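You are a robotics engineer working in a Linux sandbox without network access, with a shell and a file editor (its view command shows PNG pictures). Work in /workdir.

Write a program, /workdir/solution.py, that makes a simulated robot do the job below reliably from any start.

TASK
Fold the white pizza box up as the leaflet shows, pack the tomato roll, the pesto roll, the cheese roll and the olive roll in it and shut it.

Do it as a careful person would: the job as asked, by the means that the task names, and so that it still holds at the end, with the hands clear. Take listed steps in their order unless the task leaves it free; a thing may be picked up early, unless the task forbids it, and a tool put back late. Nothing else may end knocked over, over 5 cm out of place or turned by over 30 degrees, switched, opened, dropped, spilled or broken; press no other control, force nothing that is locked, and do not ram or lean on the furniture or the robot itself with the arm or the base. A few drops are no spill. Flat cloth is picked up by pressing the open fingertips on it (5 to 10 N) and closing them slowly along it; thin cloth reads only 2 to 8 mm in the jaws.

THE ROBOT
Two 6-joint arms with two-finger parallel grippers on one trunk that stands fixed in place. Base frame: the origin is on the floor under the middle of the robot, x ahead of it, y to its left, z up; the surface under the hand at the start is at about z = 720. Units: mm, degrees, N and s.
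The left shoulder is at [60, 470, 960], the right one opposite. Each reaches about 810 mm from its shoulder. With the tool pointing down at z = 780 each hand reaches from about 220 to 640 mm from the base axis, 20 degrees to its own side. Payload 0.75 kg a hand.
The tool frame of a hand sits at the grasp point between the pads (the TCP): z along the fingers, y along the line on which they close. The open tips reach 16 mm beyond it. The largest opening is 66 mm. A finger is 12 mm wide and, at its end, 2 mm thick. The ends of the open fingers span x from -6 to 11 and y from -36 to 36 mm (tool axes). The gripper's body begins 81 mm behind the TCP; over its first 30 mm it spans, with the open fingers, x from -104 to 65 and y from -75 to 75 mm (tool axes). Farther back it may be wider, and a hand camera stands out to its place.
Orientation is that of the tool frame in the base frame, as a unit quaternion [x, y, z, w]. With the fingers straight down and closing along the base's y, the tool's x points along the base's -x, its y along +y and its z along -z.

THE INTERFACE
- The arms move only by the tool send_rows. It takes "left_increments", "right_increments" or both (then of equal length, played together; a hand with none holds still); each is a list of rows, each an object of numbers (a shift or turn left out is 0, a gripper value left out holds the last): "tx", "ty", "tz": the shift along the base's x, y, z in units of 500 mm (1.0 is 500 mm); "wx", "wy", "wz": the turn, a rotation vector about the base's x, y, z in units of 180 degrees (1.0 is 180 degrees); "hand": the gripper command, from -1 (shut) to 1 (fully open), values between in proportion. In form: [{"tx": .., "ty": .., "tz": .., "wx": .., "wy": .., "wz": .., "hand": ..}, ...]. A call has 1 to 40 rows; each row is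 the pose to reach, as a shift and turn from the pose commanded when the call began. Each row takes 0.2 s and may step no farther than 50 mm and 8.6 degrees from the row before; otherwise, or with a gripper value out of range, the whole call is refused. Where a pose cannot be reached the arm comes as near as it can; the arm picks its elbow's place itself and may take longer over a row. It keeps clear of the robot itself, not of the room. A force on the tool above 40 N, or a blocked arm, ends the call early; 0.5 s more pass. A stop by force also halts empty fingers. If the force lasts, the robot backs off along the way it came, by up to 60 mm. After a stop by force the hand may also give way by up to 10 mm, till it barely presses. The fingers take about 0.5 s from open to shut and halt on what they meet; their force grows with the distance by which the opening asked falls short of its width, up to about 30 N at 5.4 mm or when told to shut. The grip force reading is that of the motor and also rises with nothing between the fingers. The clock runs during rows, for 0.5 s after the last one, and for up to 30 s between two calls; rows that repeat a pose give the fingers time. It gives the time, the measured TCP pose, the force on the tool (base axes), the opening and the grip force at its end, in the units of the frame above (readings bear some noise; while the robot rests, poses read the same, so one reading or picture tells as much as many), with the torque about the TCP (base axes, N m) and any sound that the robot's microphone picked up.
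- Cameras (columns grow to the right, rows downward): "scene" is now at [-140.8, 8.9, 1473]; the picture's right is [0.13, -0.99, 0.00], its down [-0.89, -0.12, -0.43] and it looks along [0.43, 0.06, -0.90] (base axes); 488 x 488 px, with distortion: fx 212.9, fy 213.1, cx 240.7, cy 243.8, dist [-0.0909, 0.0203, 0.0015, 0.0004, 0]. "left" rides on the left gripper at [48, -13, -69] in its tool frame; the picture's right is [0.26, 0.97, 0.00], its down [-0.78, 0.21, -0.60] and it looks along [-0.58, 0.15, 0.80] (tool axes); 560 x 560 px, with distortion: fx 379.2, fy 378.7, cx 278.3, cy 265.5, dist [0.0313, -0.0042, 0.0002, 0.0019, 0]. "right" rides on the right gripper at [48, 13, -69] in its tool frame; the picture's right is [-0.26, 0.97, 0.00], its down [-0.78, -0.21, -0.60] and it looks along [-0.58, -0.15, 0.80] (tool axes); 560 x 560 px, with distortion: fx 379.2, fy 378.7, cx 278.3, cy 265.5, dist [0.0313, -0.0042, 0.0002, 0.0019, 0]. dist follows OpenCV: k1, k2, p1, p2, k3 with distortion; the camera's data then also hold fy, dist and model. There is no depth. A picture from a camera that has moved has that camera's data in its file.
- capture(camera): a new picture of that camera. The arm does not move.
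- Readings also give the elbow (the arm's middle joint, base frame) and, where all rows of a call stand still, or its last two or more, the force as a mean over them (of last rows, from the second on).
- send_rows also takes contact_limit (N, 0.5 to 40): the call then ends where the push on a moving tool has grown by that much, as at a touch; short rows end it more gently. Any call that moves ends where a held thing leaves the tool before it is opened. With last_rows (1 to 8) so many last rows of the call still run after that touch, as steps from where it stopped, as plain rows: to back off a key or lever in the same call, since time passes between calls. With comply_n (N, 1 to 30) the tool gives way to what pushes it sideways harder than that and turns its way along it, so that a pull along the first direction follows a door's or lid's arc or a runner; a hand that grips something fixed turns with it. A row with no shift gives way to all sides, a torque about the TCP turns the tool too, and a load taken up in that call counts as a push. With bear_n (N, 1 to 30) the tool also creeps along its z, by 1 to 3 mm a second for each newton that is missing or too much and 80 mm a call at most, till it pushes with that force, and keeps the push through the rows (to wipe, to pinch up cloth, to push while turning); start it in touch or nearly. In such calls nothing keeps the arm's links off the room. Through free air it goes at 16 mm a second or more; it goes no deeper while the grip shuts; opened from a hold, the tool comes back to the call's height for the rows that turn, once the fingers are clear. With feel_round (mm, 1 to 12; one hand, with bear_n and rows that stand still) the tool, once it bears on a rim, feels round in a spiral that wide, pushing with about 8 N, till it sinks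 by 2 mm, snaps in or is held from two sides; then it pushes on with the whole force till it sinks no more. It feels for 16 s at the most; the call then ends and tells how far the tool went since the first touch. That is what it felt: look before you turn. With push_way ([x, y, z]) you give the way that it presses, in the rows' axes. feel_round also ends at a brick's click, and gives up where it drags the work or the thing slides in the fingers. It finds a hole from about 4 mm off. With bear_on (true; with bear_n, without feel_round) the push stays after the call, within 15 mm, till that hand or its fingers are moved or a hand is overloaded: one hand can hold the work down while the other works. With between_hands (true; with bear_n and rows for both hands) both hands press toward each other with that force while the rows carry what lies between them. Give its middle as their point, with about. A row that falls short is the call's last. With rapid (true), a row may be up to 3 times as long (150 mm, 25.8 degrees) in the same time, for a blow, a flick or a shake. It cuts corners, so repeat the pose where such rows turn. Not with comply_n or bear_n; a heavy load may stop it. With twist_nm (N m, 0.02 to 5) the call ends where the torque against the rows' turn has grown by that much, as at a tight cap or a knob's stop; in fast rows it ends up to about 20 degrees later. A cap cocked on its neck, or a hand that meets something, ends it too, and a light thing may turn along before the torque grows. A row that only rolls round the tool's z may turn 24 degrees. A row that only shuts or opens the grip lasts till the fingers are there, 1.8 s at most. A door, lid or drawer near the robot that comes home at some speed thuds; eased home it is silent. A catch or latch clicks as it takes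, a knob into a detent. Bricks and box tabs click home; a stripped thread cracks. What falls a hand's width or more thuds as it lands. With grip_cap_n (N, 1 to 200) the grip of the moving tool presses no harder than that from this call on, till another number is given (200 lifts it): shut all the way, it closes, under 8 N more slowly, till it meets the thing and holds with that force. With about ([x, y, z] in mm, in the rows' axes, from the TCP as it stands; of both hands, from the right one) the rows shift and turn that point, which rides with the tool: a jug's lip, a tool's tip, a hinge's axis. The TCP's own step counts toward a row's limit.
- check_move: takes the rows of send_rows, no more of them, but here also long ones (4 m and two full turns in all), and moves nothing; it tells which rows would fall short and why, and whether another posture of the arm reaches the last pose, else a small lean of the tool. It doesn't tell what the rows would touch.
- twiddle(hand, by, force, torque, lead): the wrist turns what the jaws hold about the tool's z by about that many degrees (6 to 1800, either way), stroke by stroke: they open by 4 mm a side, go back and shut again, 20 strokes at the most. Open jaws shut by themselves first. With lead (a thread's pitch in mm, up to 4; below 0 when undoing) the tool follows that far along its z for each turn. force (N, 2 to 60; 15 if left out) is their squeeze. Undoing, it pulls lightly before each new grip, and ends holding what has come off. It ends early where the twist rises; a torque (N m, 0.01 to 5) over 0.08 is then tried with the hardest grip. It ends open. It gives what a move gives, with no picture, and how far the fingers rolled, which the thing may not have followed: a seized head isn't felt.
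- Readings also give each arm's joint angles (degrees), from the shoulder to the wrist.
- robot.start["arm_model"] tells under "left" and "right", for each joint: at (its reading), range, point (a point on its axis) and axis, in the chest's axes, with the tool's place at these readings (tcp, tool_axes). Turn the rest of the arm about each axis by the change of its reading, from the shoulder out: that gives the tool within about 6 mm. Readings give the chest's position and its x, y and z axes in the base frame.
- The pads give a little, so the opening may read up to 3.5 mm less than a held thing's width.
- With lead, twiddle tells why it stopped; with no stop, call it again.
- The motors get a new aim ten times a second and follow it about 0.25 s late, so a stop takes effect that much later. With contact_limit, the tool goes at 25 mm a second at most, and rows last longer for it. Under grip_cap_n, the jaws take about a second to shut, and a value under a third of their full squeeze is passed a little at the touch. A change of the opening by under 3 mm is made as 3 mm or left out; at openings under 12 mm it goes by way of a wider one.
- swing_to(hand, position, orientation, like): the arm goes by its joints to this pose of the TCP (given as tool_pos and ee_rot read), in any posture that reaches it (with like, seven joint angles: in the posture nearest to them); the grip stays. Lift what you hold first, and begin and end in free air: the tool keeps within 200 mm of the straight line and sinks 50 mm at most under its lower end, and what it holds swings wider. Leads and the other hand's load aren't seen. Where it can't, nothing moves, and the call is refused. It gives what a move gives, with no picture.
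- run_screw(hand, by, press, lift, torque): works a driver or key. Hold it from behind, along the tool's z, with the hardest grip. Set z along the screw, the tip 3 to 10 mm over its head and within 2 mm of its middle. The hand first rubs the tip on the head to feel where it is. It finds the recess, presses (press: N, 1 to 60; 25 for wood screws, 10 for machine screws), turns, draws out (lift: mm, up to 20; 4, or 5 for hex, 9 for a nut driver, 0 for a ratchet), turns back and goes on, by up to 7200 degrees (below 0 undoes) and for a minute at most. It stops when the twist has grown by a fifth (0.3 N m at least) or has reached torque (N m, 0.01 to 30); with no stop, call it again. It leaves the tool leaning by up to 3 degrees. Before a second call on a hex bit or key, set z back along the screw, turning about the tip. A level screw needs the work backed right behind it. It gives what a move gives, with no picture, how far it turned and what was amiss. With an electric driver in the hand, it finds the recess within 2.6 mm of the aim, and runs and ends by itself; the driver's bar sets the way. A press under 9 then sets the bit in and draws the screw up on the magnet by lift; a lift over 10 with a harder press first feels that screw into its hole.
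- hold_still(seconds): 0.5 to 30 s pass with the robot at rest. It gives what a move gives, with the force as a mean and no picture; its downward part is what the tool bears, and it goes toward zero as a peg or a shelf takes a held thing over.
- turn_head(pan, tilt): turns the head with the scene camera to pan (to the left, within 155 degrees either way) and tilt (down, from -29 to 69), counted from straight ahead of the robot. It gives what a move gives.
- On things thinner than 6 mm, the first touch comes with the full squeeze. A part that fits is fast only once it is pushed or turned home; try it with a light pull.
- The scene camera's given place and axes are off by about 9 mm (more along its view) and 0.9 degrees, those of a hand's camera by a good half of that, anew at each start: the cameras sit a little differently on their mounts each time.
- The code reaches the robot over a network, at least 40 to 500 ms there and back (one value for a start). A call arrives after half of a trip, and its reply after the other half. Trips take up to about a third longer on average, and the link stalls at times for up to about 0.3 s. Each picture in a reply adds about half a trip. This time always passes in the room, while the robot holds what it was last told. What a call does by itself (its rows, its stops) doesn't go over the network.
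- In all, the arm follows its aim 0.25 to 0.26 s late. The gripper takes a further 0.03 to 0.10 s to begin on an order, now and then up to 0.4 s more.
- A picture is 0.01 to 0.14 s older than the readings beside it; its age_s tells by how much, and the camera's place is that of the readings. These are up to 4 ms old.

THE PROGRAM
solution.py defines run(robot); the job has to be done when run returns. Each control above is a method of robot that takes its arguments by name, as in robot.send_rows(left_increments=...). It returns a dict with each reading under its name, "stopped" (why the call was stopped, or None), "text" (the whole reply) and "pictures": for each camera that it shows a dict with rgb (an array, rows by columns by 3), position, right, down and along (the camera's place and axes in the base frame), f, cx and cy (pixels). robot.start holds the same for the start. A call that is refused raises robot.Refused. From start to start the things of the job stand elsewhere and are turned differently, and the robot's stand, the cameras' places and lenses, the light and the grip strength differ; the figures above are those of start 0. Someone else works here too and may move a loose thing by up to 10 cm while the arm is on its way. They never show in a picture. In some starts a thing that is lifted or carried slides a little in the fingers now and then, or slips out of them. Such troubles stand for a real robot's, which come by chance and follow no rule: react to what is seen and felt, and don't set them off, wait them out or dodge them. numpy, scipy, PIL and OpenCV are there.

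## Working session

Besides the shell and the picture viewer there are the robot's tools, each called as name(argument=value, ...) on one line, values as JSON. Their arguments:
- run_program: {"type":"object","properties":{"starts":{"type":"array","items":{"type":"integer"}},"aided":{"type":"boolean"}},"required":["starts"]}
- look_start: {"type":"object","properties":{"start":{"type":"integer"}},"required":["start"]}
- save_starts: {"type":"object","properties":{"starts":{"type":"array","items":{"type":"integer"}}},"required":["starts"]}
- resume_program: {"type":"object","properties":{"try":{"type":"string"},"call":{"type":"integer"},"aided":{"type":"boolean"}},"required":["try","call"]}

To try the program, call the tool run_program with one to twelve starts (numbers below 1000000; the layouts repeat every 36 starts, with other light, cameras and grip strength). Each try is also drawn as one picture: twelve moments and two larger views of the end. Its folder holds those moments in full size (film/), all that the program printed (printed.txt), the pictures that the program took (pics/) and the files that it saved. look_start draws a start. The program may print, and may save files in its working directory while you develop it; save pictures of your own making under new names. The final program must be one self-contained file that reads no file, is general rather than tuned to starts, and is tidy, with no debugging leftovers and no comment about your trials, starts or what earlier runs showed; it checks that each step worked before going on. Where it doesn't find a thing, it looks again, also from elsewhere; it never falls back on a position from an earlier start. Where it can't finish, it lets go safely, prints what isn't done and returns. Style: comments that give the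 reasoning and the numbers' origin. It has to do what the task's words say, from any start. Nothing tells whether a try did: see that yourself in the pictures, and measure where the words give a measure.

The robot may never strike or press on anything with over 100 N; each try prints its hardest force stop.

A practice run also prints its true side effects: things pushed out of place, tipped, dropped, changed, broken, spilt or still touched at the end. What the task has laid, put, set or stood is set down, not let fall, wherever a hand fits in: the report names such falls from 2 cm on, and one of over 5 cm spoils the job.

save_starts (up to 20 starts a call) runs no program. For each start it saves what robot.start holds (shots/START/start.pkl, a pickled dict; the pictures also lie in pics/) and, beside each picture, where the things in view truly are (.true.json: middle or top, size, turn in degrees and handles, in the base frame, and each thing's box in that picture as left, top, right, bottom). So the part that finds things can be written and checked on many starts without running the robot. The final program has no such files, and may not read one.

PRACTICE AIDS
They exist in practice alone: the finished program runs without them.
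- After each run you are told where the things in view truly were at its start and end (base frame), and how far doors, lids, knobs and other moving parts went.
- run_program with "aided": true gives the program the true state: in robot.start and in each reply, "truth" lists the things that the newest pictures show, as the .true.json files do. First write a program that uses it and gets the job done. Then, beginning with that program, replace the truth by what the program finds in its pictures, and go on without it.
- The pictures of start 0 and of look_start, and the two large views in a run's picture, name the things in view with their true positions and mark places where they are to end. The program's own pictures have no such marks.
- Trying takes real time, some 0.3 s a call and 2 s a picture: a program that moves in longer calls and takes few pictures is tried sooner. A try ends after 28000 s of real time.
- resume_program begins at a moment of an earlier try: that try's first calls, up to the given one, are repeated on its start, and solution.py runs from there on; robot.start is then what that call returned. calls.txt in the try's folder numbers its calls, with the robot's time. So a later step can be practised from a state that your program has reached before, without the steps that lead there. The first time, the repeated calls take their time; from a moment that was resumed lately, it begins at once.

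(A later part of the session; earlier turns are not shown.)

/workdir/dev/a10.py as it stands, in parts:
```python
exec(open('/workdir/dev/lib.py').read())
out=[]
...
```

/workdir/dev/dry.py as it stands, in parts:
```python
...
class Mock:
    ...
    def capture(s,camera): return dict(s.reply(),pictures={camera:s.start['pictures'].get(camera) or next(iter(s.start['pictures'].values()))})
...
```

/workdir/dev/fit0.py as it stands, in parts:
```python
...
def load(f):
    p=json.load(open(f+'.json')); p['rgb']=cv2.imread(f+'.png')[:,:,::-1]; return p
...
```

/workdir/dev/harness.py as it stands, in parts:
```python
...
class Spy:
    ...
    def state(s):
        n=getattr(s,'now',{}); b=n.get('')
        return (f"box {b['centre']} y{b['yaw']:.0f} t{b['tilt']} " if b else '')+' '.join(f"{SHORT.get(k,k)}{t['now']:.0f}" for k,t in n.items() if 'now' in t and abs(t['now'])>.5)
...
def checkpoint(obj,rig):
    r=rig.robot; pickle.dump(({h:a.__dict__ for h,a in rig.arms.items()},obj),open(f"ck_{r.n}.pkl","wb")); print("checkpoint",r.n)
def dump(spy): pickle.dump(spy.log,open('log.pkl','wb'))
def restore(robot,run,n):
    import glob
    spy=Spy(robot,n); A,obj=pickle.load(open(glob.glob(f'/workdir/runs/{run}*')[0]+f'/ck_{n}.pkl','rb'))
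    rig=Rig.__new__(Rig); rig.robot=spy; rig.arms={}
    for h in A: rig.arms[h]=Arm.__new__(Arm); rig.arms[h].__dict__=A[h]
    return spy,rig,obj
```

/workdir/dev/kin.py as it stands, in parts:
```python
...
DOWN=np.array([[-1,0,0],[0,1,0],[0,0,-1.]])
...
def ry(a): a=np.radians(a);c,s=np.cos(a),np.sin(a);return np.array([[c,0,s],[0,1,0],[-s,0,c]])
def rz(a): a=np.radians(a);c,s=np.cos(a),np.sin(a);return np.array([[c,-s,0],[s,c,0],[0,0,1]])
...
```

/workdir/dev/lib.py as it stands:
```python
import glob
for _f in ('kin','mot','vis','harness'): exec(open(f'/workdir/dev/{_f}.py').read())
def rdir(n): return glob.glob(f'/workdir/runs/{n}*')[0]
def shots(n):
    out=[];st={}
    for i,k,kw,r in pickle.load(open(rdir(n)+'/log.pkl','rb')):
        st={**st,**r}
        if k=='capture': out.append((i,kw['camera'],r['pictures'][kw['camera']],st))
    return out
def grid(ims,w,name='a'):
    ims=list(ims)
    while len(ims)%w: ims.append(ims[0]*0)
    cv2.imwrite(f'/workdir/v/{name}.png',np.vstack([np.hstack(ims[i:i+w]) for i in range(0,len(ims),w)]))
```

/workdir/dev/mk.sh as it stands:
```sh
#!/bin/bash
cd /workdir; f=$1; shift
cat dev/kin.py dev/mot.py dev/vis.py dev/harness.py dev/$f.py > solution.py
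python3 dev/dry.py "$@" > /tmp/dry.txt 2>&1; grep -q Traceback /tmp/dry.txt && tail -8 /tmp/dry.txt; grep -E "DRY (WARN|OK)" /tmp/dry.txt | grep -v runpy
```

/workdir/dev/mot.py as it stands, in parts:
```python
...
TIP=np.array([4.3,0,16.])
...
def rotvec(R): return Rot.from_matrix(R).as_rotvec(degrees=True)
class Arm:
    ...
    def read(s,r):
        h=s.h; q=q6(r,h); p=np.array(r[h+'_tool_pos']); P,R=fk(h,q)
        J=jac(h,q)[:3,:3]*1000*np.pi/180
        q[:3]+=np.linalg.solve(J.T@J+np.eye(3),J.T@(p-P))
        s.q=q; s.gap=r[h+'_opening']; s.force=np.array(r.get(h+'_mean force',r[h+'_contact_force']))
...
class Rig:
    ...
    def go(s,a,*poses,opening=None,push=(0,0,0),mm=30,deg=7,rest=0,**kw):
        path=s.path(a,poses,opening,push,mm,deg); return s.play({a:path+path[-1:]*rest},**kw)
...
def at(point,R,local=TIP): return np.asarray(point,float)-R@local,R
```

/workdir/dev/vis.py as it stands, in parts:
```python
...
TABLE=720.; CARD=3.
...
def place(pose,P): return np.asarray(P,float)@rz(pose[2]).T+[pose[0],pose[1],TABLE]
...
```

View /workdir/start0/pics/000_scene.png

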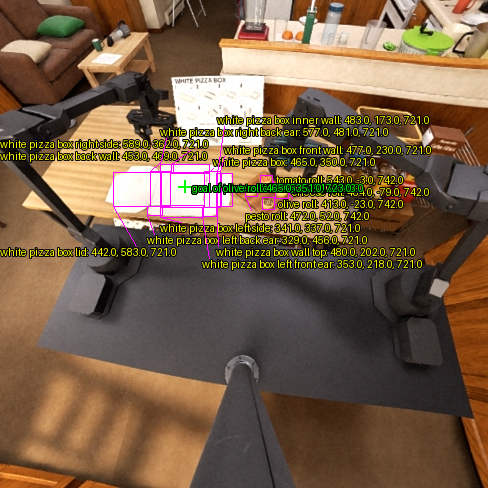

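```bash
cd /workdir; python3 - <<'E'
import json,glob
for f in sorted(glob.glob('shots/35/pics/*.true.json')):
    d=json.load(open(f)); print(f,[k for k in d])
    for t in d['things']: print(t)
    break
E
cat runs/010*/printed.txt | tail -30; ls v
```

```text
shots/35/pics/000_left.true.json ['time_s', 'things']
{'name': 'white pizza box', 'centre': [417.0, 109.0, 721.0], 'size': [198.0, 188.0, 3.0], 'yaw': 4.0, 'tilt': 0, 'foot_top_z': [720.0, 723.0], 'box': [192, 20, 464, 286]}
{'name': 'tomato roll', 'centre': [300.0, -289.0, 742.0], 'size': [53.0, 53.0, 20.0], 'yaw': 177.0, 'tilt': 0, 'foot_top_z': [732.0, 752.0]}
{'name': 'white pizza box inside', 'top': [417.0, 111.0, 723.0], 'size': [171.0, 151.0], 'yaw': 4.0}
{'name': 'pesto roll', 'centre': [390.0, -294.0, 742.0], 'size': [53.0, 53.0, 20.0], 'yaw': -103.0, 'tilt': 0, 'foot_top_z': [732.0, 752.0]}
{'name': 'cheese roll', 'centre': [306.0, -193.0, 742.0], 'size': [53.0, 53.0, 20.0], 'yaw': -23.0, 'tilt': 0, 'foot_top_z': [732.0, 752.0]}
{'name': 'olive roll', 'centre': [396.0, -198.0, 742.0], 'size': [53.0, 53.0, 20.0], 'yaw': 57.0, 'tilt': 0, 'foot_top_z': [732.0, 752.0]}
{'name': 'white pizza box left side', 'centre': [293.0, 100.0, 721.0], 'moves': 'turns', 'axis': [-0.07, 1.0, 0.0], 'pivot': [319.0, 102.0, 721.0], 'now': 0.0, 'shut_open': [90.0, 0.0], 'box': [224, -34, 497, 85]}
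{'name': 'white pizza box left front ear', 'centre': [302.0, -19.0, 721.0], 'handles': [[314.0, -41.0, 721.0]], 'moves': 'turns', 'axis': [-1.0, -0.07, 0.0], 'pivot': [299.0, 10.0, 721.0], 'now': -0.0, 'shut_open': [90.0, 0.0], 'box': [136, -31, 232, 19]}
{'name': 'white pizza box front wall', 'centre': [426.0, -10.0, 721.0], 'moves': 'turns', 'axis': [-1.0, -0.07, 0.0], 'pivot': [424.0, 16.0, 721.0], 'now': -0.0, 'shut_open': [90.0, 0.0], 'box': [136, 0, 221, 258]}
{'name': 'white pizza box wall top', 'centre': [428.0, -39.0, 721.0], 'moves': 'turns', 'axis': [-1.0, -0.07, 0.0], 'pivot': [428.0, -35.0, 721.0], 'now': -0.0, 'shut_open': [90.0, 0.0], 'box': [132, 5, 146, 246]}
{'name': 'white pizza box inner wall', 'centre': [430.0, -67.0, 721.0], 'handles': [[431.0, -84.0, 721.0]], 'moves': 'turns', 'axis': [-1.0, -0.07, 0.0], 'pivot': [428.0, -42.0, 721.0], 'now': -0.0, 'shut_open': [90.0, 0.0], 'box': [54, -12, 136, 158]}
{'name': 'white pizza box left back ear', 'centre': [284.0, 219.0, 721.0], 'handles': [[293.0, 242.0, 721.0]], 'moves': 'turns', 'axis': [1.0, 0.07, 0.0], 'pivot': [286.0, 191.0, 721.0], 'now': 0.0, 'shut_open': [90.0, 0.0], 'box': [461, 8, 558, 98]}
{'name': 'white pizza box back wall', 'centre': [409.0, 229.0, 721.0], 'moves': 'turns', 'axis': [1.0, 0.07, 0.0], 'pivot': [410.0, 203.0, 721.0], 'now': -0.0, 'shut_open': [90.0, 0.0], 'box': [371, 85, 522, 291]}
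{'name': 'serving board', 'centre': [348.0, -243.0, 726.0], 'size': [190.0, 200.0, 12.0], 'yaw': 177.0, 'tilt': 0, 'foot_top_z': [720.0, 732.0], 'box': [-20, -7, -13, 133]}
{'name': 'white pizza box right side', 'centre': [542.0, 119.0, 721.0], 'moves': 'turns', 'axis': [0.07, -1.0, 0.0], 'pivot': [516.0, 117.0, 721.0], 'now': 0.0, 'shut_open': [90.0, 0.0], 'box': [190, 258, 369, 321]}
{'name': 'white pizza box right front ear', 'centre': [550.0, -1.0, 721.0], 'handles': [[548.0, -24.0, 721.0]], 'moves': 'turns', 'axis': [-1.0, -0.07, 0.0], 'pivot': [549.0, 28.0, 721.0], 'now': -0.0, 'shut_open': [90.0, 0.0], 'box': [132, 250, 196, 297]}
45 hold err [ 0.  -1.   2.6] F [-12.5   9.9  23.7] gap 0.0 | box [429.0, 230.0, 721.0] y3 t0 
47 hover err [-0.5 -0.1  1.3] F [-12.2 -12.2   9.4] gap 66.1 | box [429.0, 229.0, 721.0] y3 t0 
checkpoint 47
50 table err [ 0.  -0.9 -0.5] F [-14.9 -14.3  11.4] gap 65.7 | box [429.0, 229.0, 721.0] y3 t0 
51 v-204 err [ 2.1 -2.9 -0.7] F [-12.  -15.4  10.6] gap 65.7 | box [429.0, 229.0, 721.0] y3 t0 
52 v-201 err [ 1.8 -3.1 -0.7] F [-12.5 -17.   11.1] gap 65.7 | box [429.0, 229.0, 721.0] y3 t0 
53 v-198 err [ 3.9 -4.8 -0.8] F [-13.6 -19.7  11.1] gap 66.1 | box [429.0, 229.0, 721.0] y3 t0 
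54 v-195 err [ 6.5 -7.2 -0.7] F [-13.9 -22.4  13.6] gap 66.1 | box [429.0, 229.0, 721.0] y3 t0 
55 v-190 err [ 11.  -10.6  -0.5] F [-14.9 -26.1  14.7] gap 66.1 | box [430.0, 231.0, 721.0] y3 t0 
58 v-190 z2 err [ 11.2 -10.6  -2.3] F [17.7  2.8 -7.9] gap 66.1 | box [430.0, 231.0, 721.0] y3 t0 
59 v-190 z5 err [ 11.3 -10.7  -5.2] F [ 18.5   3.4 -10. ] gap 66.1 | box [430.0, 231.0, 721.0] y3 t0 
61 v-188 z10 err [ 10.8 -12.6 -10.2] F [10.  -4.2 -9.2] gap 66.1 | box [430.0, 231.0, 721.0] y3 t0 
62 v-184 z20 err [ 11.  -15.9 -14.5] F [ -0.1 -14.9  -8.6] gap 66.1 | box [430.0, 231.0, 721.0] y3 t0 IW2 WT2 FW1
63 v-175 z30 err [ 15.3 -16.1 -10.7] F [ -3.  -17.8  -5.3] gap 66.1 | box [431.0, 236.0, 721.0] y4 t0 IW11 WT10
65 back err [-0.5 -0.  -2.5] F [ 12.5  12.8 -12.1] gap 66.1 | box [431.0, 236.0, 721.0] y4 t0 
a.png
mosaic.png
```

```bash
cd /workdir; cat > dev/e7.py <<'E'
def run(robot):
    spy,rig,b=restore(robot,'009',41); L=rig.arms['left']; Rr=rig.arms['right']
    def box():
        t=spy.T['']; return np.array([t['centre'][0]-5.4,t['centre'][1]+.5,t['yaw']])
    def st(tag): print(spy.n,tag,'err',L.pose()[0]-L.goal[0],'rot',rotvec(L.pose()[1]@L.goal[1].T),'gap',L.gap,spy.last['left_grasp_force'],'|',spy.state())
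    try:
        for N,cap in ((10,8),(16,14)):
            b=box() if '' in spy.T else b
            def pose(t,z=0,u=88,o=66): return at(place(b,[u,20,3+z]),rz(b[2])@ry(-t)@rz(-90)@DOWN,TIP+[0,-o/2,0])
            rig.go(L,pose(-4,10),mm=10,opening=66)
            rig.go(L,pose(-4,0),mm=3,push=(0,0,-N),rest=1); st('press')
            rig.go(L,pose(-4,0),opening=0,grip_cap_n=cap,push=(0,0,-N),rest=8); st('close')
            o=L.gap; u=88+(66-o)*.8
            for t in (0,4,8,14,20,26):
                rig.go(L,pose(t,0,u=u,o=o),deg=1.5,push=(0,0,-N)); st(f't{t}')
                if t in (8,26): spy.capture(camera='right'); spy.capture(camera='left')
            rig.go(L,L.goal,opening=66,rest=4,push=(0,0,-N/2)); st('open')
            rig.go(L,pose(20,40)); st('up')
    finally: dump(spy)
E
dev/mk.sh e7 009 41
```

```text
DRY OK 30 calls 34 s
```

resume_program(try="009_start35", call=41, aided=true)

```text
start 35: the program ran to its end; ended at 133 s after 30 calls; force stops 0; side effects: none; picture: runs/011_start35/film.png
truly, at the start (base frame, mm): white pizza box middle [417.0, 109.0, 721.0], turned 4.0 degrees; tomato roll middle [300.0, -289.0, 742.0], turned 177.0 degrees; white pizza box inside top [417.0, 111.0, 723.0], turned 4.0 degrees; pesto roll middle [390.0, -294.0, 742.0], turned -103.0 degrees; cheese roll middle [306.0, -193.0, 742.0], turned -23.0 degrees; olive roll middle [396.0, -198.0, 742.0], turned 57.0 degrees; white pizza box left side middle [293.0, 100.0, 721.0], turned to 0.0 degrees (shut 90.0, open 0.0); white pizza box left front ear middle [302.0, -19.0, 721.0], turned to -0.0 degrees (shut 90.0, open 0.0); white pizza box front wall middle [426.0, -10.0, 721.0], turned to -0.0 degrees (shut 90.0, open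 0.0); white pizza box wall top middle [428.0, -39.0, 721.0], turned to -0.0 degrees (shut 90.0, open 0.0); white pizza box inner wall middle [430.0, -67.0, 721.0], turned to -0.0 degrees (shut 90.0, open 0.0); white pizza box left back ear middle [284.0, 219.0, 721.0], turned to 0.0 degrees (shut 90.0, open 0.0); white pizza box back wall middle [409.0, 229.0, 721.0], turned to -0.0 degrees (shut 90.0, open 0.0); serving board middle [348.0, -243.0, 726.0], turned 177.0 degrees; white pizza box right side middle [542.0, 119.0, 721.0], turned to 0.0 degrees (shut 90.0, open 0.0); white pizza box right front ear middle [550.0, -1.0, 721.0], turned to -0.0 degrees (shut 90.0, open 0.0)
truly, at the end (base frame, mm): white pizza box middle [398.0, 236.0, 722.0], turned -1.0 degrees; tomato roll middle [300.0, -289.0, 742.0], turned 177.0 degrees; white pizza box inside top [398.0, 238.0, 723.0], turned -1.0 degrees; pesto roll middle [390.0, -294.0, 742.0], turned -103.0 degrees; cheese roll middle [306.0, -193.0, 742.0], turned -23.0 degrees; olive roll middle [396.0, -198.0, 742.0], turned 57.0 degrees; white pizza box right side middle [523.0, 234.0, 724.0], turned to 4.8 degrees (shut 90.0, open 0.0); white pizza box right back ear middle [525.0, 353.0, 724.0], turned to 0.1 degrees (shut 90.0, open 0.0); white pizza box inner wall middle [395.0, 59.0, 722.0], turned to 0.0 degrees (shut 90.0, open 0.0); white pizza box wall top middle [395.0, 87.0, 722.0], turned to 0.0 degrees (shut 90.0, open 0.0); white pizza box right front ear middle [520.0, 114.0, 724.0], turned to 0.1 degrees (shut 90.0, open 0.0); white pizza box front wall middle [396.0, 116.0, 722.0], turned to 0.1 degrees (shut 90.0, open 0.0); white pizza box back wall middle [401.0, 356.0, 722.0], turned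 to 0.0 degrees (shut 90.0, open 0.0); white pizza box left front ear middle [271.0, 119.0, 722.0], turned to 0.0 degrees (shut 90.0, open 0.0); white pizza box right lid wing middle [518.0, 472.0, 722.0], turned to 0.2 degrees (shut 90.0, open 0.0); white pizza box lid middle [403.0, 470.0, 721.0], turned to -0.0 degrees (shut 90.0, open 0.0)
truly, parts that move: white pizza box left side turns from 90 (shut) to 0 (open) degrees: 0 at the start, 0 to 0 on the way, 0 at the end; white pizza box left front ear turns from 90 (shut) to 0 (open) degrees: -0 at the start, -0 to -0 on the way, 0 at the end; white pizza box front wall turns from 90 (shut) to 0 (open) degrees: -0 at the start, -0 to 0.1 on the way, 0.1 at the end; white pizza box wall top turns from 90 (shut) to 0 (open) degrees: -0 at the start, -0 to -0 on the way, 0 at the end; white pizza box inner wall turns from 90 (shut) to 0 (open) degrees: -0 at the start, -0 to -0 on the way, 0 at the end; white pizza box left back ear turns from 90 (shut) to 0 (open) degrees: 0 at the start, 0 to 0 on the way, 0 at the end; white pizza box back wall turns from 90 (shut) to 0 (open) degrees: -0 at the start, -0 to -0 on the way, 0 at the end; white pizza box right side turns from 90 (shut) to 0 (open) degrees: 0 at the start, 0 to 22.4 on the way, 4.8 at the end
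43 press err [0.9 1.8 2.6] rot [ 0.5 -0.4  0.1] gap 63.5 0.1 | box [428.0, 231.0, 722.0] y2 t0 
44 close err [4.9 1.9 1.7] rot [ 0.1 -1.3  0.2] gap 49.4 6.4 | box [431.0, 230.0, 721.0] y3 t0 
45 t0 err [-0.1  1.8  1.4] rot [ 0.4 -0.4  0.2] gap 49.0 6.9 | box [431.0, 230.0, 721.0] y3 t0 RS3
46 t4 err [-0.2  1.9  1.4] rot [ 0.4 -0.2  0.2] gap 49.0 7.0 | box [431.0, 230.0, 721.0] y3 t0 RS7
47 t8 err [-0.1  1.8  1.7] rot [ 0.4 -0.5  0.3] gap 49.0 5.8 | box [431.0, 230.0, 721.0] y3 t0 RS11
50 t14 err [-4.2  0.5 -0.4] rot [0.5 0.2 0.4] gap 35.3 0.8 | box [432.0, 230.0, 721.0] y3 t0 
51 t20 err [-6.3  0.7 -4.8] rot [0.7 0.5 0.3] gap 0.0 17.0 | box [441.0, 231.0, 722.0] y3 t0 
52 t26 err [-5.5  2.6 -8.7] rot [0.8 0.8 0.6] gap 0.0 17.3 | box [441.0, 231.0, 721.0] y3 t0 
55 open err [2.2 1.8 5.4] rot [ 0.2 -1.   0.3] gap 64.6 0.0 | box [426.0, 229.0, 721.0] y3 t0 
56 up err [ 0.6  0.3 -4.4] rot [ 0.6 -0.8 -0.1] gap 65.7 0.1 | box [419.0, 229.0, 722.0] y2 t0 
58 press err [-0.3  1.6  2.3] rot [ 0.3 -0.4 -0. ] gap 63.8 0.1 | box [419.0, 229.0, 722.0] y2 t0 
59 close err [4.7 1.5 1.7] rot [ 0.  -1.1 -0.1] gap 48.3 12.4 | box [421.0, 229.0, 721.0] y2 t0 
60 t0 err [-0.7  1.4  1.3] rot [ 0.3 -0.5 -0.1] gap 48.3 12.3 | box [421.0, 229.0, 721.0] y2 t0 RS3
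61 t4 err [-0.9  1.4  1.4] rot [ 0.2 -0.4 -0. ] gap 48.3 12.3 | box [421.0, 229.0, 721.0] y2 t0 RS7
62 t8 err [-0.9  1.6  1.4] rot [ 0.4 -0.1  0.1] gap 48.3 12.1 | box [421.0, 229.0, 721.0] y2 t0 RS11
65 t14 err [-1.4  1.6  1.8] rot [ 0.4 -0.2  0.1] gap 48.3 12.5 | box [421.0, 229.0, 721.0] y2 t0 RS17
66 t20 err [-1.3  1.9  1.9] rot [ 0.5 -0.1  0.4] gap 48.3 12.4 | box [421.0, 229.0, 721.0] y2 t0 RS22
STOPPED stopped in row 5 (left hand): the held thing left the tool; the commanded pose is now the measured one
67 t26 err [0. 0. 0.] rot [0. 0. 0.] gap 0.0 16.6 | box [428.0, 230.0, 722.0] y3 t0 RS5
70 open err [ 6.4 -0.8 11.6] rot [-0.7 -1.2 -0.1] gap 63.5 0.1 | box [408.0, 230.0, 722.0] y2 t0 
71 up err [-1.1  1.1 -4.4] rot [ 0.2  0.1 -0.3] gap 66.1 0.1 | box [398.0, 236.0, 722.0] y-1 t0 RS5
```

```bash
cd /workdir; cat > dev/e8.py <<'E'
def run(robot):
    spy,rig,b=restore(robot,'009',41); L=rig.arms['left']; Rr=rig.arms['right']
    def box():
        t=spy.T['']; return np.array([t['centre'][0]-5.4,t['centre'][1]+.5,t['yaw']])
    def st(tag): print(spy.n,tag,'err',L.pose()[0]-L.goal[0],'rot',rotvec(L.pose()[1]@L.goal[1].T),'gap',L.gap,spy.last['left_grasp_force'],'|',spy.state())
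    try:
        N,cap=14,18
        for k in range(3):
            b=box() if '' in spy.T else b
            def pose(t,z=0,u=92,o=66): return at(place(b,[u,20,3+z]),rz(b[2])@ry(-t)@rz(-90)@DOWN,TIP+[0,-o/2,0])
            rig.go(L,pose(-5,10),mm=10,opening=66)
            rig.go(L,pose(-5,0),mm=3,push=(0,0,-N),rest=1); st('press')
            rig.go(L,pose(-5,0),opening=0,grip_cap_n=cap,push=(0,0,-N),rest=8); st('close')
            o=L.gap+2; u=99
            if o<12:
                for t in (0,20): rig.go(L,pose(t,0,u=97.5,o=3),deg=4,push=(0,0,-4)); st(f't{t}')
                spy.hold_still(seconds=10); st('held')
            else:
                rig.go(L,*[pose(t,0,u=u,o=o) for t in range(0,46,5)],deg=5,push=(0,0,-N)); st('t45')
            spy.capture(camera='right'); spy.capture(camera='left')
            rig.go(L,L.goal,opening=66,rest=4,push=(0,0,0)); st('open')
            rig.go(L,(L.goal[0]+[0,0,10],L.goal[1]),pose(10,70)); st('up')
            spy.hold_still(seconds=10); st('wait')
            if o<12: break
    finally: dump(spy)
E
dev/mk.sh e8 009 41
```

```text
DRY OK 11 calls 12 s
```

resume_program(try="009_start35", call=41, aided=true)

```text
start 35: the program ran to its end; ended at 171 s after 27 calls; force stops 0; side effects: none; picture: runs/012_start35/film.png
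truly, at the start (base frame, mm): white pizza box middle [417.0, 109.0, 721.0], turned 4.0 degrees; tomato roll middle [300.0, -289.0, 742.0], turned 177.0 degrees; white pizza box inside top [417.0, 111.0, 723.0], turned 4.0 degrees; pesto roll middle [390.0, -294.0, 742.0], turned -103.0 degrees; cheese roll middle [306.0, -193.0, 742.0], turned -23.0 degrees; olive roll middle [396.0, -198.0, 742.0], turned 57.0 degrees; white pizza box left side middle [293.0, 100.0, 721.0], turned to 0.0 degrees (shut 90.0, open 0.0); white pizza box left front ear middle [302.0, -19.0, 721.0], turned to -0.0 degrees (shut 90.0, open 0.0); white pizza box front wall middle [426.0, -10.0, 721.0], turned to -0.0 degrees (shut 90.0, open 0.0); white pizza box wall top middle [428.0, -39.0, 721.0], turned to -0.0 degrees (shut 90.0, open 0.0); white pizza box inner wall middle [430.0, -67.0, 721.0], turned to -0.0 degrees (shut 90.0, open 0.0); white pizza box left back ear middle [284.0, 219.0, 721.0], turned to 0.0 degrees (shut 90.0, open 0.0); white pizza box back wall middle [409.0, 229.0, 721.0], turned to -0.0 degrees (shut 90.0, open 0.0); serving board middle [348.0, -243.0, 726.0], turned 177.0 degrees; white pizza box right side middle [542.0, 119.0, 721.0], turned to 0.0 degrees (shut 90.0, open 0.0); white pizza box right front ear middle [550.0, -1.0, 721.0], turned to -0.0 degrees (shut 90.0, open 0.0)
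truly, at the end (base frame, mm): white pizza box middle [382.0, 230.0, 722.0], turned 3.0 degrees; tomato roll middle [300.0, -289.0, 742.0], turned 177.0 degrees; white pizza box inside top [381.0, 232.0, 723.0], turned 3.0 degrees; pesto roll middle [390.0, -294.0, 742.0], turned -103.0 degrees; cheese roll middle [306.0, -193.0, 742.0], turned -23.0 degrees; olive roll middle [396.0, -198.0, 742.0], turned 57.0 degrees; white pizza box right side middle [506.0, 236.0, 722.0], turned to 0.0 degrees (shut 90.0, open 0.0); white pizza box inner wall middle [390.0, 53.0, 722.0], turned to 0.0 degrees (shut 90.0, open 0.0); white pizza box right back ear middle [500.0, 355.0, 722.0], turned to 0.2 degrees (shut 90.0, open 0.0); white pizza box wall top middle [389.0, 82.0, 722.0], turned to 0.0 degrees (shut 90.0, open 0.0); white pizza box front wall middle [387.0, 111.0, 722.0], turned to 0.1 degrees (shut 90.0, open 0.0); white pizza box right front ear middle [512.0, 116.0, 722.0], turned to 0.6 degrees (shut 90.0, open 0.0); white pizza box back wall middle [376.0, 350.0, 722.0], turned to 0.0 degrees (shut 90.0, open 0.0); white pizza box left front ear middle [263.0, 104.0, 722.0], turned to 0.1 degrees (shut 90.0, open 0.0); white pizza box right lid wing middle [484.0, 473.0, 722.0], turned to 0.1 degrees (shut 90.0, open 0.0); white pizza box lid middle [370.0, 464.0, 722.0], turned to -0.0 degrees (shut 90.0, open 0.0)
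truly, parts that move: white pizza box left side turns from 90 (shut) to 0 (open) degrees: 0 at the start, 0 to 0 on the way, 0 at the end; white pizza box left front ear turns from 90 (shut) to 0 (open) degrees: -0 at the start, -0 to 0.1 on the way, 0.1 at the end; white pizza box front wall turns from 90 (shut) to 0 (open) degrees: -0 at the start, -0 to 0.1 on the way, 0.1 at the end; white pizza box wall top turns from 90 (shut) to 0 (open) degrees: -0 at the start, -0 to -0 on the way, 0 at the end; white pizza box inner wall turns from 90 (shut) to 0 (open) degrees: -0 at the start, -0 to -0 on the way, 0 at the end; white pizza box left back ear turns from 90 (shut) to 0 (open) degrees: 0 at the start, 0 to 0 on the way, 0 at the end; white pizza box back wall turns from 90 (shut) to 0 (open) degrees: -0 at the start, -0 to -0 on the way, 0 at the end; white pizza box right side turns from 90 (shut) to 0 (open) degrees: 0 at the start, 0 to 0 on the way, 0 at the end
43 press err [0.7 1.6 3.6] rot [ 0.3 -0.6  0.1] gap 64.2 0.1 | box [428.0, 231.0, 722.0] y2 t0 
44 close err [5.7 1.9 2.4] rot [-0.1 -1.5 -0.1] gap 39.5 16.8 | box [431.0, 231.0, 721.0] y2 t0 
45 t45 err [ -4.5   2.4 -12.5] rot [-0.3  1.3  0.4] gap 0.0 4.0 | box [425.0, 232.0, 721.0] y2 t0 
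48 open err [ 8.3  1.9 10.4] rot [ 0.4 -2.2  0.3] gap 63.1 0.0 | box [419.0, 231.0, 721.0] y2 t0 
49 up err [ 0.3  1.9 -4. ] rot [ 0.3 -1.1  0.2] gap 66.1 0.1 | box [415.0, 232.0, 722.0] y2 t0 
50 wait err [ 0.3  1.9 -4. ] rot [ 0.3 -1.1  0.2] gap 66.1 0.0 | box [415.0, 232.0, 722.0] y2 t0 
52 press err [0.1 0.8 3.4] rot [ 0.4 -0.6  0.1] gap 63.8 0.1 | box [415.0, 232.0, 722.0] y2 t0 
53 close err [4.4 0.7 2.3] rot [-0.1 -1.4 -0. ] gap 40.3 16.5 | box [417.0, 232.0, 721.0] y2 t0 
54 t45 err [ -5.7   2.5 -12.9] rot [-0.2  1.5  0.2] gap 0.0 12.4 | box [412.0, 232.0, 721.0] y2 t0 
57 open err [ 7.5  2.  10. ] rot [ 0.2 -2.4  0.3] gap 63.1 0.1 | box [405.0, 232.0, 721.0] y2 t0 
58 up err [ 0.3  1.4 -3. ] rot [ 0.5 -1.1  0.1] gap 66.1 0.1 | box [402.0, 232.0, 722.0] y2 t0 
59 wait err [ 0.3  1.4 -3. ] rot [ 0.5 -1.1  0.1] gap 66.1 0.0 | box [402.0, 232.0, 722.0] y2 t0 
61 press err [0.4 1.2 3.5] rot [ 0.4 -0.8 -0.1] gap 64.2 0.2 | box [402.0, 232.0, 722.0] y2 t0 
62 close err [5.3 1.2 2.4] rot [ 0.  -1.4 -0.1] gap 38.8 16.4 | box [404.0, 232.0, 721.0] y2 t0 
63 t45 err [ -4.6   2.1 -12.6] rot [-0.4  1.8  0.2] gap 0.0 17.4 | box [397.0, 232.0, 722.0] y2 t0 RFE1
66 open err [ 9.6  1.8 10. ] rot [ 0.6 -2.6  0.3] gap 62.7 0.1 | box [392.0, 231.0, 721.0] y2 t0 RFE1
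67 up err [ 0.1  0.9 -3.4] rot [ 0.5 -1.1  0.1] gap 65.7 0.0 | box [382.0, 230.0, 722.0] y3 t0 RFE1
68 wait err [ 0.1  0.9 -3.4] rot [ 0.5 -1.1  0.1] gap 65.7 0.0 | box [382.0, 230.0, 722.0] y3 t0 RFE1
```

```bash
cd /workdir; cat > dev/e8.py <<'E'
def run(robot):
    spy,rig,b=restore(robot,'009',41); L=rig.arms['left']; Rr=rig.arms['right']
    def box():
        t=spy.T['']; return np.array([t['centre'][0]-5.4,t['centre'][1]+.5,t['yaw']])
    def st(tag): print(spy.n,tag,'err',L.pose()[0]-L.goal[0],'rot',rotvec(L.pose()[1]@L.goal[1].T),'gap',L.gap,spy.last['left_grasp_force'],'|',spy.state())
    try:
        N,cap=16,11
        for k in range(3):
            b=box() if '' in spy.T else b
            def pose(t,z=0,u=89,o=66): return at(place(b,[u,20,3+z]),rz(b[2])@ry(-t)@rz(-90)@DOWN,TIP+[0,-o/2,0])
            rig.go(L,pose(-2.5,10),mm=10,opening=66)
            rig.go(L,pose(-2.5,0),mm=3,push=(0,0,-N),rest=1); st('press')
            rig.go(L,pose(-2.5,0),opening=0,grip_cap_n=cap,push=(0,0,-N),rest=8); st('close')
            o=L.gap+2; u=150-o
            if o<12:
                for t in (0,20): rig.go(L,pose(t,0,u=97.5,o=3),deg=4,push=(0,0,-4)); st(f't{t}')
                spy.hold_still(seconds=10); st('held')
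            else:
                for T in (10,20,30,40):
                    rig.go(L,pose(T-5,0,u=u,o=o),pose(T,0,u=u,o=o),deg=5,push=(0,0,-N)); st(f't{T}')
                    if L.gap<20: break
            spy.capture(camera='right'); spy.capture(camera='left')
            rig.go(L,L.goal,opening=66,rest=4,push=(0,0,0)); st('open')
            rig.go(L,(L.goal[0]+[0,0,10],L.goal[1]),pose(10,70)); st('up')
            spy.hold_still(seconds=10); st('wait')
            if o<12: break
    finally: dump(spy)
E
dev/mk.sh e8 009 41
```

```text
DRY OK 11 calls 11 s
```

resume_program(try="009_start35", call=41, aided=true)

```text
start 35: the program ran to its end; ended at 167 s after 31 calls; force stops 1, the hardest at 40 N; side effects: none; picture: runs/013_start35/film.png
truly, at the start (base frame, mm): white pizza box middle [417.0, 109.0, 721.0], turned 4.0 degrees; tomato roll middle [300.0, -289.0, 742.0], turned 177.0 degrees; white pizza box inside top [417.0, 111.0, 723.0], turned 4.0 degrees; pesto roll middle [390.0, -294.0, 742.0], turned -103.0 degrees; cheese roll middle [306.0, -193.0, 742.0], turned -23.0 degrees; olive roll middle [396.0, -198.0, 742.0], turned 57.0 degrees; white pizza box left side middle [293.0, 100.0, 721.0], turned to 0.0 degrees (shut 90.0, open 0.0); white pizza box left front ear middle [302.0, -19.0, 721.0], turned to -0.0 degrees (shut 90.0, open 0.0); white pizza box front wall middle [426.0, -10.0, 721.0], turned to -0.0 degrees (shut 90.0, open 0.0); white pizza box wall top middle [428.0, -39.0, 721.0], turned to -0.0 degrees (shut 90.0, open 0.0); white pizza box inner wall middle [430.0, -67.0, 721.0], turned to -0.0 degrees (shut 90.0, open 0.0); white pizza box left back ear middle [284.0, 219.0, 721.0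], turned to 0.0 degrees (shut 90.0, open 0.0); white pizza box back wall middle [409.0, 229.0, 721.0], turned to -0.0 degrees (shut 90.0, open 0.0); serving board middle [348.0, -243.0, 726.0], turned 177.0 degrees; white pizza box right side middle [542.0, 119.0, 721.0], turned to 0.0 degrees (shut 90.0, open 0.0); white pizza box right front ear middle [550.0, -1.0, 721.0], turned to -0.0 degrees (shut 90.0, open 0.0)
truly, at the end (base frame, mm): white pizza box middle [380.0, 233.0, 722.0], turned -1.0 degrees; tomato roll middle [300.0, -289.0, 742.0], turned 177.0 degrees; white pizza box inside top [380.0, 235.0, 723.0], turned -1.0 degrees; pesto roll middle [390.0, -294.0, 742.0], turned -103.0 degrees; cheese roll middle [306.0, -193.0, 742.0], turned -23.0 degrees; olive roll middle [396.0, -198.0, 742.0], turned 57.0 degrees; white pizza box right side middle [505.0, 231.0, 722.0], turned to 0.0 degrees (shut 90.0, open 0.0); white pizza box right back ear middle [507.0, 350.0, 722.0], turned to 0.1 degrees (shut 90.0, open 0.0); white pizza box inner wall middle [377.0, 56.0, 722.0], turned to -0.0 degrees (shut 90.0, open 0.0); white pizza box wall top middle [378.0, 85.0, 722.0], turned to -0.0 degrees (shut 90.0, open 0.0); white pizza box right front ear middle [503.0, 111.0, 722.0], turned to 0.0 degrees (shut 90.0, open 0.0); white pizza box front wall middle [378.0, 114.0, 722.0], turned to 0.0 degrees (shut 90.0, open 0.0); white pizza box back wall middle [382.0, 353.0, 721.0], turned to -0.0 degrees (shut 90.0, open 0.0); white pizza box right lid wing middle [499.0, 469.0, 722.0], turned to 0.0 degrees (shut 90.0, open 0.0); white pizza box left front ear middle [254.0, 116.0, 722.0], turned to 0.0 degrees (shut 90.0, open 0.0); white pizza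 box lid middle [384.0, 468.0, 721.0], turned to 0.0 degrees (shut 90.0, open 0.0)
truly, parts that move: white pizza box left side turns from 90 (shut) to 0 (open) degrees: 0 at the start, 0 to 0 on the way, 0 at the end; white pizza box left front ear turns from 90 (shut) to 0 (open) degrees: -0 at the start, -0 to -0 on the way, 0 at the end; white pizza box front wall turns from 90 (shut) to 0 (open) degrees: -0 at the start, -0 to 0.1 on the way, 0 at the end; white pizza box wall top turns from 90 (shut) to 0 (open) degrees: -0 at the start, -0 to -0 on the way, -0 at the end; white pizza box inner wall turns from 90 (shut) to 0 (open) degrees: -0 at the start, -0 to -0 on the way, -0 at the end; white pizza box left back ear turns from 90 (shut) to 0 (open) degrees: 0 at the start, 0 to 0 on the way, 0 at the end; white pizza box back wall turns from 90 (shut) to 0 (open) degrees: -0 at the start, -0 to -0 on the way, -0 at the end; white pizza box right side turns from 90 (shut) to 0 (open) degrees: 0 at the start, 0 to 12.3 on the way, 0 at the end
STOPPED stopped in row 6 (left hand): the force on the tool passed its limit at 40 N (the readings are from after the stop); the commanded pose is now the measured one
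43 press err [0. 0. 0.] rot [0. 0. 0.] gap 64.6 0.1 | box [429.0, 231.0, 722.0] y3 t0 
44 close err [-0.3  2.7  0.9] rot [-0.2  0.1 -0.1] gap 56.6 9.6 | box [430.0, 230.0, 721.0] y3 t0 
45 t10 err [-8.5  2.9 -1.3] rot [0.2 1.4 0.2] gap 30.4 1.9 | box [428.0, 230.0, 721.0] y3 t0 
46 t20 err [-10.8   2.1  -8.1] rot [0.6 2.2 0.5] gap 0.4 0.1 | box [436.0, 230.0, 721.0] y3 t0 
49 open err [-1.5  1.1  2.9] rot [-0.2 -0.3 -0.3] gap 65.0 0.1 | box [415.0, 231.0, 721.0] y1 t0 
50 up err [-1.4  2.4 -7. ] rot [ 0.1 -0.2 -0. ] gap 65.4 0.1 | box [411.0, 231.0, 722.0] y1 t0 
51 wait err [-1.4  2.4 -7. ] rot [ 0.1 -0.2 -0. ] gap 65.4 0.1 | box [411.0, 231.0, 722.0] y1 t0 
53 press err [-1.6  1.3  1.1] rot [-0.   0.4 -0.1] gap 63.5 0.1 | box [411.0, 231.0, 722.0] y1 t0 
54 close err [1.4 1.1 0.6] rot [-0.3  0.2 -0.1] gap 54.7 11.6 | box [413.0, 231.0, 721.0] y1 t0 
55 t10 err [-5.8  1.7 -0.6] rot [0.  1.1 0.2] gap 36.5 1.9 | box [410.0, 231.0, 722.0] y1 t0 
56 t20 err [-11.1   1.9  -8.2] rot [0.6 1.9 0.2] gap 0.0 12.4 | box [419.0, 231.0, 721.0] y1 t0 
59 open err [-0.8 -0.3  3.5] rot [-0.3 -0.4 -0.3] gap 66.1 0.0 | box [399.0, 232.0, 721.0] y0 t0 
60 up err [-1.8  0.8 -4.8] rot [-0.1 -0.1 -0.4] gap 66.1 0.1 | box [396.0, 233.0, 722.0] y0 t0 
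61 wait err [-1.8  0.8 -4.8] rot [-0.1 -0.1 -0.4] gap 66.1 0.2 | box [396.0, 233.0, 722.0] y0 t0 
63 press err [-1.9  1.9  1. ] rot [-0.1  0.4  0.3] gap 64.2 0.1 | box [396.0, 233.0, 722.0] y0 t0 
64 close err [0.1 2.1 0.8] rot [-0.2  0.1  0.3] gap 56.2 10.9 | box [398.0, 233.0, 721.0] y0 t0 
65 t10 err [-1.3  2.7  0.7] rot [-0.1  0.6  0.4] gap 53.2 8.7 | box [394.0, 233.0, 721.0] y0 t0 RS12
66 t20 err [-9.9  3.3 -3.7] rot [0.7 1.7 0.6] gap 25.1 0.3 | box [395.0, 233.0, 721.0] y0 t0 
67 t30 err [ -8.8   4.2 -12.5] rot [0.5 1.9 1.1] gap 0.0 17.4 | box [402.0, 233.0, 721.0] y0 t0 
70 open err [0.4 2.2 4. ] rot [ 0.  -0.3 -0.2] gap 65.0 0.0 | box [385.0, 233.0, 721.0] y0 t0 
71 up err [-1.   0.2 -3.6] rot [ 0.   0.2 -0. ] gap 66.1 0.0 | box [380.0, 233.0, 722.0] y-1 t0 
72 wait err [-1.   0.2 -3.6] rot [ 0.   0.2 -0. ] gap 66.1 0.0 | box [380.0, 233.0, 722.0] y-1 t0
```

```bash
cd /workdir; cat > dev/crop.py <<'E'
import sys
exec(open('/workdir/dev/lib.py').read())
run=sys.argv[1]; cam=sys.argv[2]; x0,y0,x1,y1=map(int,sys.argv[3].split(',')); z=float(sys.argv[4]); sel=list(map(int,sys.argv[5:]))
ims=[]
for i,c,p,st in shots(run):
    if c==cam and (not sel or i in sel):
        im=cv2.resize(p['rgb'][y0:y1,x0:x1,::-1],None,fx=z,fy=z,interpolation=cv2.INTER_CUBIC); cv2.putText(im,str(i),(3,20),0,.7,(0,255,0),2); ims.append(im)
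grid(ims,max(1,min(len(ims),1600//ims[0].shape[1])))
E
python3 dev/crop.py 011 left 0,100,560,460 1.4 49 64
```

```text
(no output)
```

View /workdir/v/a.png

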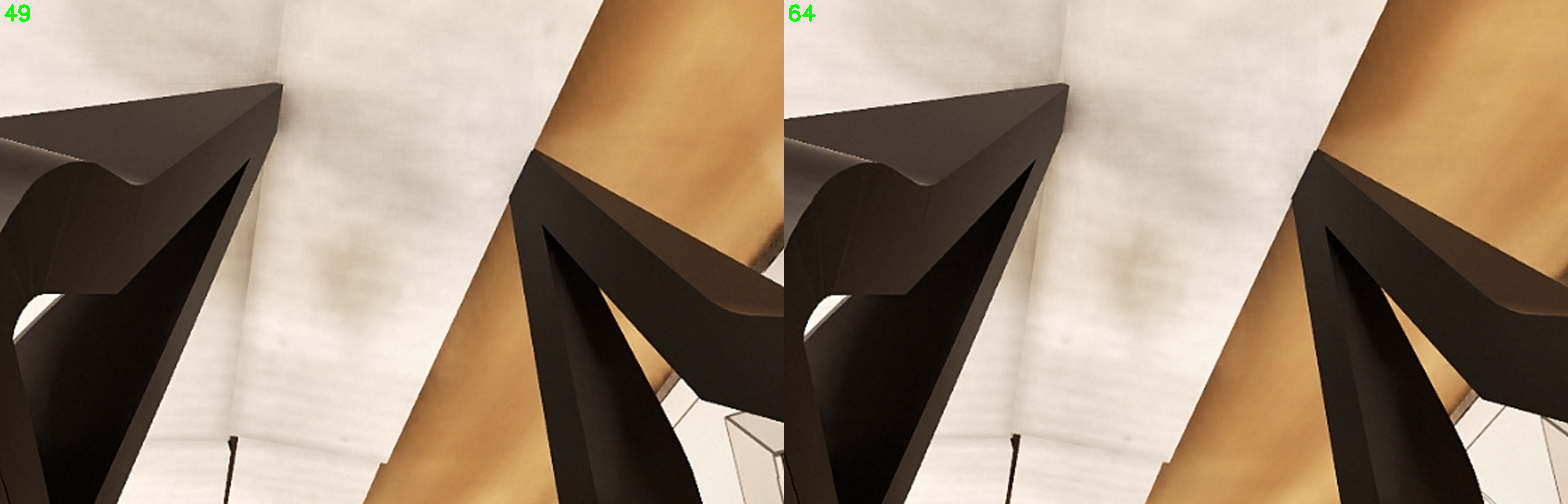

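```bash
cd /workdir; cat > dev/e9.py <<'E'
def run(robot):
    spy,rig,b=restore(robot,'009',41); L=rig.arms['left']; Rr=rig.arms['right']
    def box():
        t=spy.T['']; return np.array([t['centre'][0]-5.4,t['centre'][1]+.5,t['yaw']])
    def tips(b):
        p,R=L.pose(); return [((p+R@(TIP+[0,s*L.gap/2,0])-[b[0],b[1],TABLE])@rz(b[2]))[[0,2]] for s in (-1,1)]
    def st(tag):
        i,o=tips(box()); print(f"{tag}:[{i[0]:.0f},{i[1]:.1f}|{o[0]:.0f},{o[1]:.1f} g{L.gap:.1f} S{spy.last['left_grasp_force']:.0f} RS{spy.T['right side']['now']:.0f}]",end=' ')
    try:
        for N,cap,drag,t0 in ((14,6,0,-2.5),(14,11,0,-2.5),(14,16,0,-2.5),(14,11,4,-2.5),(14,11,-4,-2.5),(14,11,0,-3.2)):
            b=box() if '' in spy.T else b
            def pose(t,z=0,u=89,o=66): return at(place(b,[u,20,3+z]),rz(b[2])@ry(-t)@rz(-90)@DOWN,TIP+[0,-o/2,0])
            print('\n==',N,cap,drag,t0)
            rig.go(L,pose(t0,10),mm=10,opening=66)
            rig.go(L,pose(t0,0),mm=3,push=(0,0,-N/2)); rig.go(L,pose(t0,0),push=(0,0,-N))
            rig.go(L,pose(t0,0),opening=0,grip_cap_n=cap,push=(0,0,-N),rest=8); st('close')
            b=box(); o=L.gap+1; u=150-o
            for T in (0,3,6,9,12):
                rig.go(L,pose(T,0,u=u,o=o),deg=1.5,push=(-drag,0,-N)); st(f't{T}')
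                if spy.T['right side']['now']<T-2: break
            rig.go(L,pose(0,0,u=u,o=o),deg=3,push=(0,0,-N/2))
            rig.go(L,pose(0,12,u=u,o=o),opening=66,mm=3,rest=2)
    finally: dump(spy)
E
dev/mk.sh e9 009 41
```

```text
close:[110,-19.8|110,-19.8 g0.0 S0 RS0] t0:[137,-20.3|137,-20.3 g0.0 S0 RS0] t3:[140,-2.0|140,-2.0 g0.0 S0 RS0] DRY OK 48 calls 69 s
```

resume_program(try="009_start35", call=41, aided=true)

```text
start 35: the program ran to its end; ended at 212 s after 64 calls; force stops 0; side effects: none; picture: runs/014_start35/film.png
truly, at the start (base frame, mm): white pizza box middle [417.0, 109.0, 721.0], turned 4.0 degrees; tomato roll middle [300.0, -289.0, 742.0], turned 177.0 degrees; white pizza box inside top [417.0, 111.0, 723.0], turned 4.0 degrees; pesto roll middle [390.0, -294.0, 742.0], turned -103.0 degrees; cheese roll middle [306.0, -193.0, 742.0], turned -23.0 degrees; olive roll middle [396.0, -198.0, 742.0], turned 57.0 degrees; white pizza box left side middle [293.0, 100.0, 721.0], turned to 0.0 degrees (shut 90.0, open 0.0); white pizza box left front ear middle [302.0, -19.0, 721.0], turned to -0.0 degrees (shut 90.0, open 0.0); white pizza box front wall middle [426.0, -10.0, 721.0], turned to -0.0 degrees (shut 90.0, open 0.0); white pizza box wall top middle [428.0, -39.0, 721.0], turned to -0.0 degrees (shut 90.0, open 0.0); white pizza box inner wall middle [430.0, -67.0, 721.0], turned to -0.0 degrees (shut 90.0, open 0.0); white pizza box left back ear middle [284.0, 219.0, 721.0], turned to 0.0 degrees (shut 90.0, open 0.0); white pizza box back wall middle [409.0, 229.0, 721.0], turned to -0.0 degrees (shut 90.0, open 0.0); serving board middle [348.0, -243.0, 726.0], turned 177.0 degrees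; white pizza box right side middle [542.0, 119.0, 721.0], turned to 0.0 degrees (shut 90.0, open 0.0); white pizza box right front ear middle [550.0, -1.0, 721.0], turned to -0.0 degrees (shut 90.0, open 0.0)
truly, at the end (base frame, mm): white pizza box middle [490.0, 221.0, 722.0], turned 3.0 degrees; tomato roll middle [300.0, -289.0, 742.0], turned 177.0 degrees; white pizza box inside top [489.0, 222.0, 723.0], turned 3.0 degrees; pesto roll middle [390.0, -294.0, 742.0], turned -103.0 degrees; cheese roll middle [306.0, -193.0, 742.0], turned -23.0 degrees; olive roll middle [396.0, -198.0, 742.0], turned 57.0 degrees; white pizza box right side middle [614.0, 228.0, 723.0], turned to 2.3 degrees (shut 90.0, open 0.0); white pizza box right back ear middle [607.0, 347.0, 723.0], turned to 0.6 degrees (shut 90.0, open 0.0); white pizza box inner wall middle [500.0, 44.0, 722.0], turned to -0.0 degrees (shut 90.0, open 0.0); white pizza box back wall middle [483.0, 340.0, 721.0], turned to -0.0 degrees (shut 90.0, open 0.0); white pizza box right front ear middle [621.0, 108.0, 723.0], turned to 0.5 degrees (shut 90.0, open 0.0); white pizza box wall top middle [498.0, 72.0, 722.0], turned to -0.0 degrees (shut 90.0, open 0.0); white pizza box left front ear middle [372.0, 94.0, 722.0], turned to 0.1 degrees (shut 90.0, open 0.0); white pizza box front wall middle [497.0, 101.0, 722.0], turned to 0.0 degrees (shut 90.0, open 0.0); white pizza box right lid wing middle [590.0, 465.0, 722.0], turned to 0.1 degrees (shut 90.0, open 0.0); white pizza box left side middle [365.0, 213.0, 722.0], turned to 0.0 degrees (shut 90.0, open 0.0)
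truly, parts that move: white pizza box left side turns from 90 (shut) to 0 (open) degrees: 0 at the start, 0 to 0 on the way, 0 at the end; white pizza box left front ear turns from 90 (shut) to 0 (open) degrees: -0 at the start, -0 to 0.1 on the way, 0.1 at the end; white pizza box front wall turns from 90 (shut) to 0 (open) degrees: -0 at the start, -0 to 0.1 on the way, 0 at the end; white pizza box wall top turns from 90 (shut) to 0 (open) degrees: -0 at the start, -0 to -0 on the way, -0 at the end; white pizza box inner wall turns from 90 (shut) to 0 (open) degrees: -0 at the start, -0 to -0 on the way, -0 at the end; white pizza box left back ear turns from 90 (shut) to 0 (open) degrees: 0 at the start, 0 to 0 on the way, 0 at the end; white pizza box back wall turns from 90 (shut) to 0 (open) degrees: -0 at the start, -0 to -0 on the way, -0 at the end; white pizza box right side turns from 90 (shut) to 0 (open) degrees: 0 at the start, 0 to 17.5 on the way, 2.3 at the end

== 14 6 0 -2.5
close:[88,3.9|153,1.3 g64.6 S3 RS0] t0:[88,4.3|148,4.7 g60.0 S6 RS2] t3:[88,4.3|148,8.0 g59.7 S6 RS6] t6:[88,4.5|147,10.9 g59.7 S6 RS9] t9:[88,4.6|136,12.1 g48.3 S1 RS0] 
== 14 11 0 -2.5
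close:[89,3.9|148,1.2 g59.7 S10 RS-0] t0:[89,4.3|148,4.7 g59.7 S9 RS3] t3:[89,4.5|148,7.8 g59.3 S9 RS7] t6:[89,4.3|148,11.0 g59.3 S11 RS11] t9:[89,4.4|147,13.6 g58.9 S10 RS14] t12:[89,4.6|146,16.7 g58.5 S10 RS17] 
== 14 16 0 -2.5
close:[90,3.7|148,1.2 g58.9 S13 RS1] t0:[91,4.4|147,4.5 g56.2 S12 RS4] t3:[91,4.3|147,7.2 g56.2 S12 RS8] t6:[91,4.5|147,10.5 g55.9 S12 RS11] t9:[102,4.4|132,9.1 g30.0 S0 RS1] 
== 14 11 4 -2.5
close:[87,3.8|148,1.3 g60.8 S10 RS1] t0:[90,4.4|149,4.0 g58.1 S10 RS4] t3:[90,4.4|148,6.6 g58.1 S10 RS7] t6:[89,4.4|147,9.7 g57.8 S9 RS10] t9:[91,4.4|146,12.6 g55.9 S10 RS13] t12:[92,4.7|146,15.3 g55.5 S10 RS16] 
== 14 11 -4 -2.5
close:[89,4.0|148,1.6 g59.7 S10 RS2] t0:[93,4.3|148,5.4 g55.1 S10 RS5] t3:[93,4.4|148,8.1 g54.7 S10 RS8] t6:[93,4.5|148,11.2 g54.7 S10 RS12] t9:[93,4.4|147,13.7 g54.7 S9 RS14] t12:[99,5.0|128,11.5 g30.0 S0 RS2] 
== 14 11 0 -3.2
close:[94,4.0|148,1.4 g54.3 S10 RS2] t0:[94,4.5|148,4.6 g54.3 S10 RS5] t3:[94,4.3|148,7.3 g54.0 S9 RS8] t6:[94,4.7|147,10.4 g54.0 S11 RS11] t9:[94,4.8|147,13.1 g53.6 S10 RS14] t12:[94,4.8|146,15.9 g53.6 S10 RS18]
```

```bash
cd /workdir; cat > dev/e10.py <<'E'
def run(robot):
    spy,rig,b=restore(robot,'009',41); L=rig.arms['left']; Rr=rig.arms['right']
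    def box():
        t=spy.T['']; return np.array([t['centre'][0]-5.4,t['centre'][1]+.5,t['yaw']])
    def tips(b):
        p,R=L.pose(); return [((p+R@(TIP+[0,s*L.gap/2,0])-[b[0],b[1],TABLE])@rz(b[2]))[[0,2]] for s in (-1,1)]
    def st(tag):
        i,o=tips(box()); print(f"{tag}:[x{box()[0]:.0f} {i[0]:.0f},{i[1]:.1f}|{o[0]:.0f},{o[1]:.1f} g{L.gap:.1f} S{spy.last['left_grasp_force']:.0f} RS{spy.T['right side']['now']:.0f}]",end=' ')
    try:
        for N,cap,drag in ((14,12,6),(14,12,6),(14,14,3),(14,16,0)):
            b=box() if '' in spy.T else b; t0=-2.7
            def pose(t,z=0,u=89,o=66): return at(place(b,[u,20,3+z]),rz(b[2])@ry(-t)@rz(-90)@DOWN,TIP+[0,-o/2,0])
            print('\n==',spy.n,N,cap,drag,t0)
            rig.go(L,pose(t0,10),mm=10,opening=66)
            rig.go(L,pose(t0,0),mm=3,push=(0,0,-N/2)); rig.go(L,pose(t0,0),push=(0,0,-N))
            rig.go(L,pose(t0,0),opening=0,grip_cap_n=cap,push=(0,0,-N),rest=12); st('close')
            b=box(); o=L.gap+1; u=tips(b)[0][0]; r0=spy.T['right side']['now']
            for T in (0,8,16,24,32):
                rig.go(L,pose(T,0,u=u-T*drag/15,o=o),deg=2,push=(-drag,0,-N)); st(f't{T}')
                if spy.T['right side']['now']<T-2: break
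            spy.capture(camera='left')
            rig.go(L,L.goal,opening=66,rest=3); st('open')
            rig.go(L,(L.goal[0]+[0,0,10],L.goal[1]),pose(0,60),mm=10); st('up'); spy.hold_still(seconds=10); st('wait'); checkpoint(box(),rig)
    finally: dump(spy)
E
dev/mk.sh e10 009 41
```

```text
DRY OK 40 calls 55 s
```

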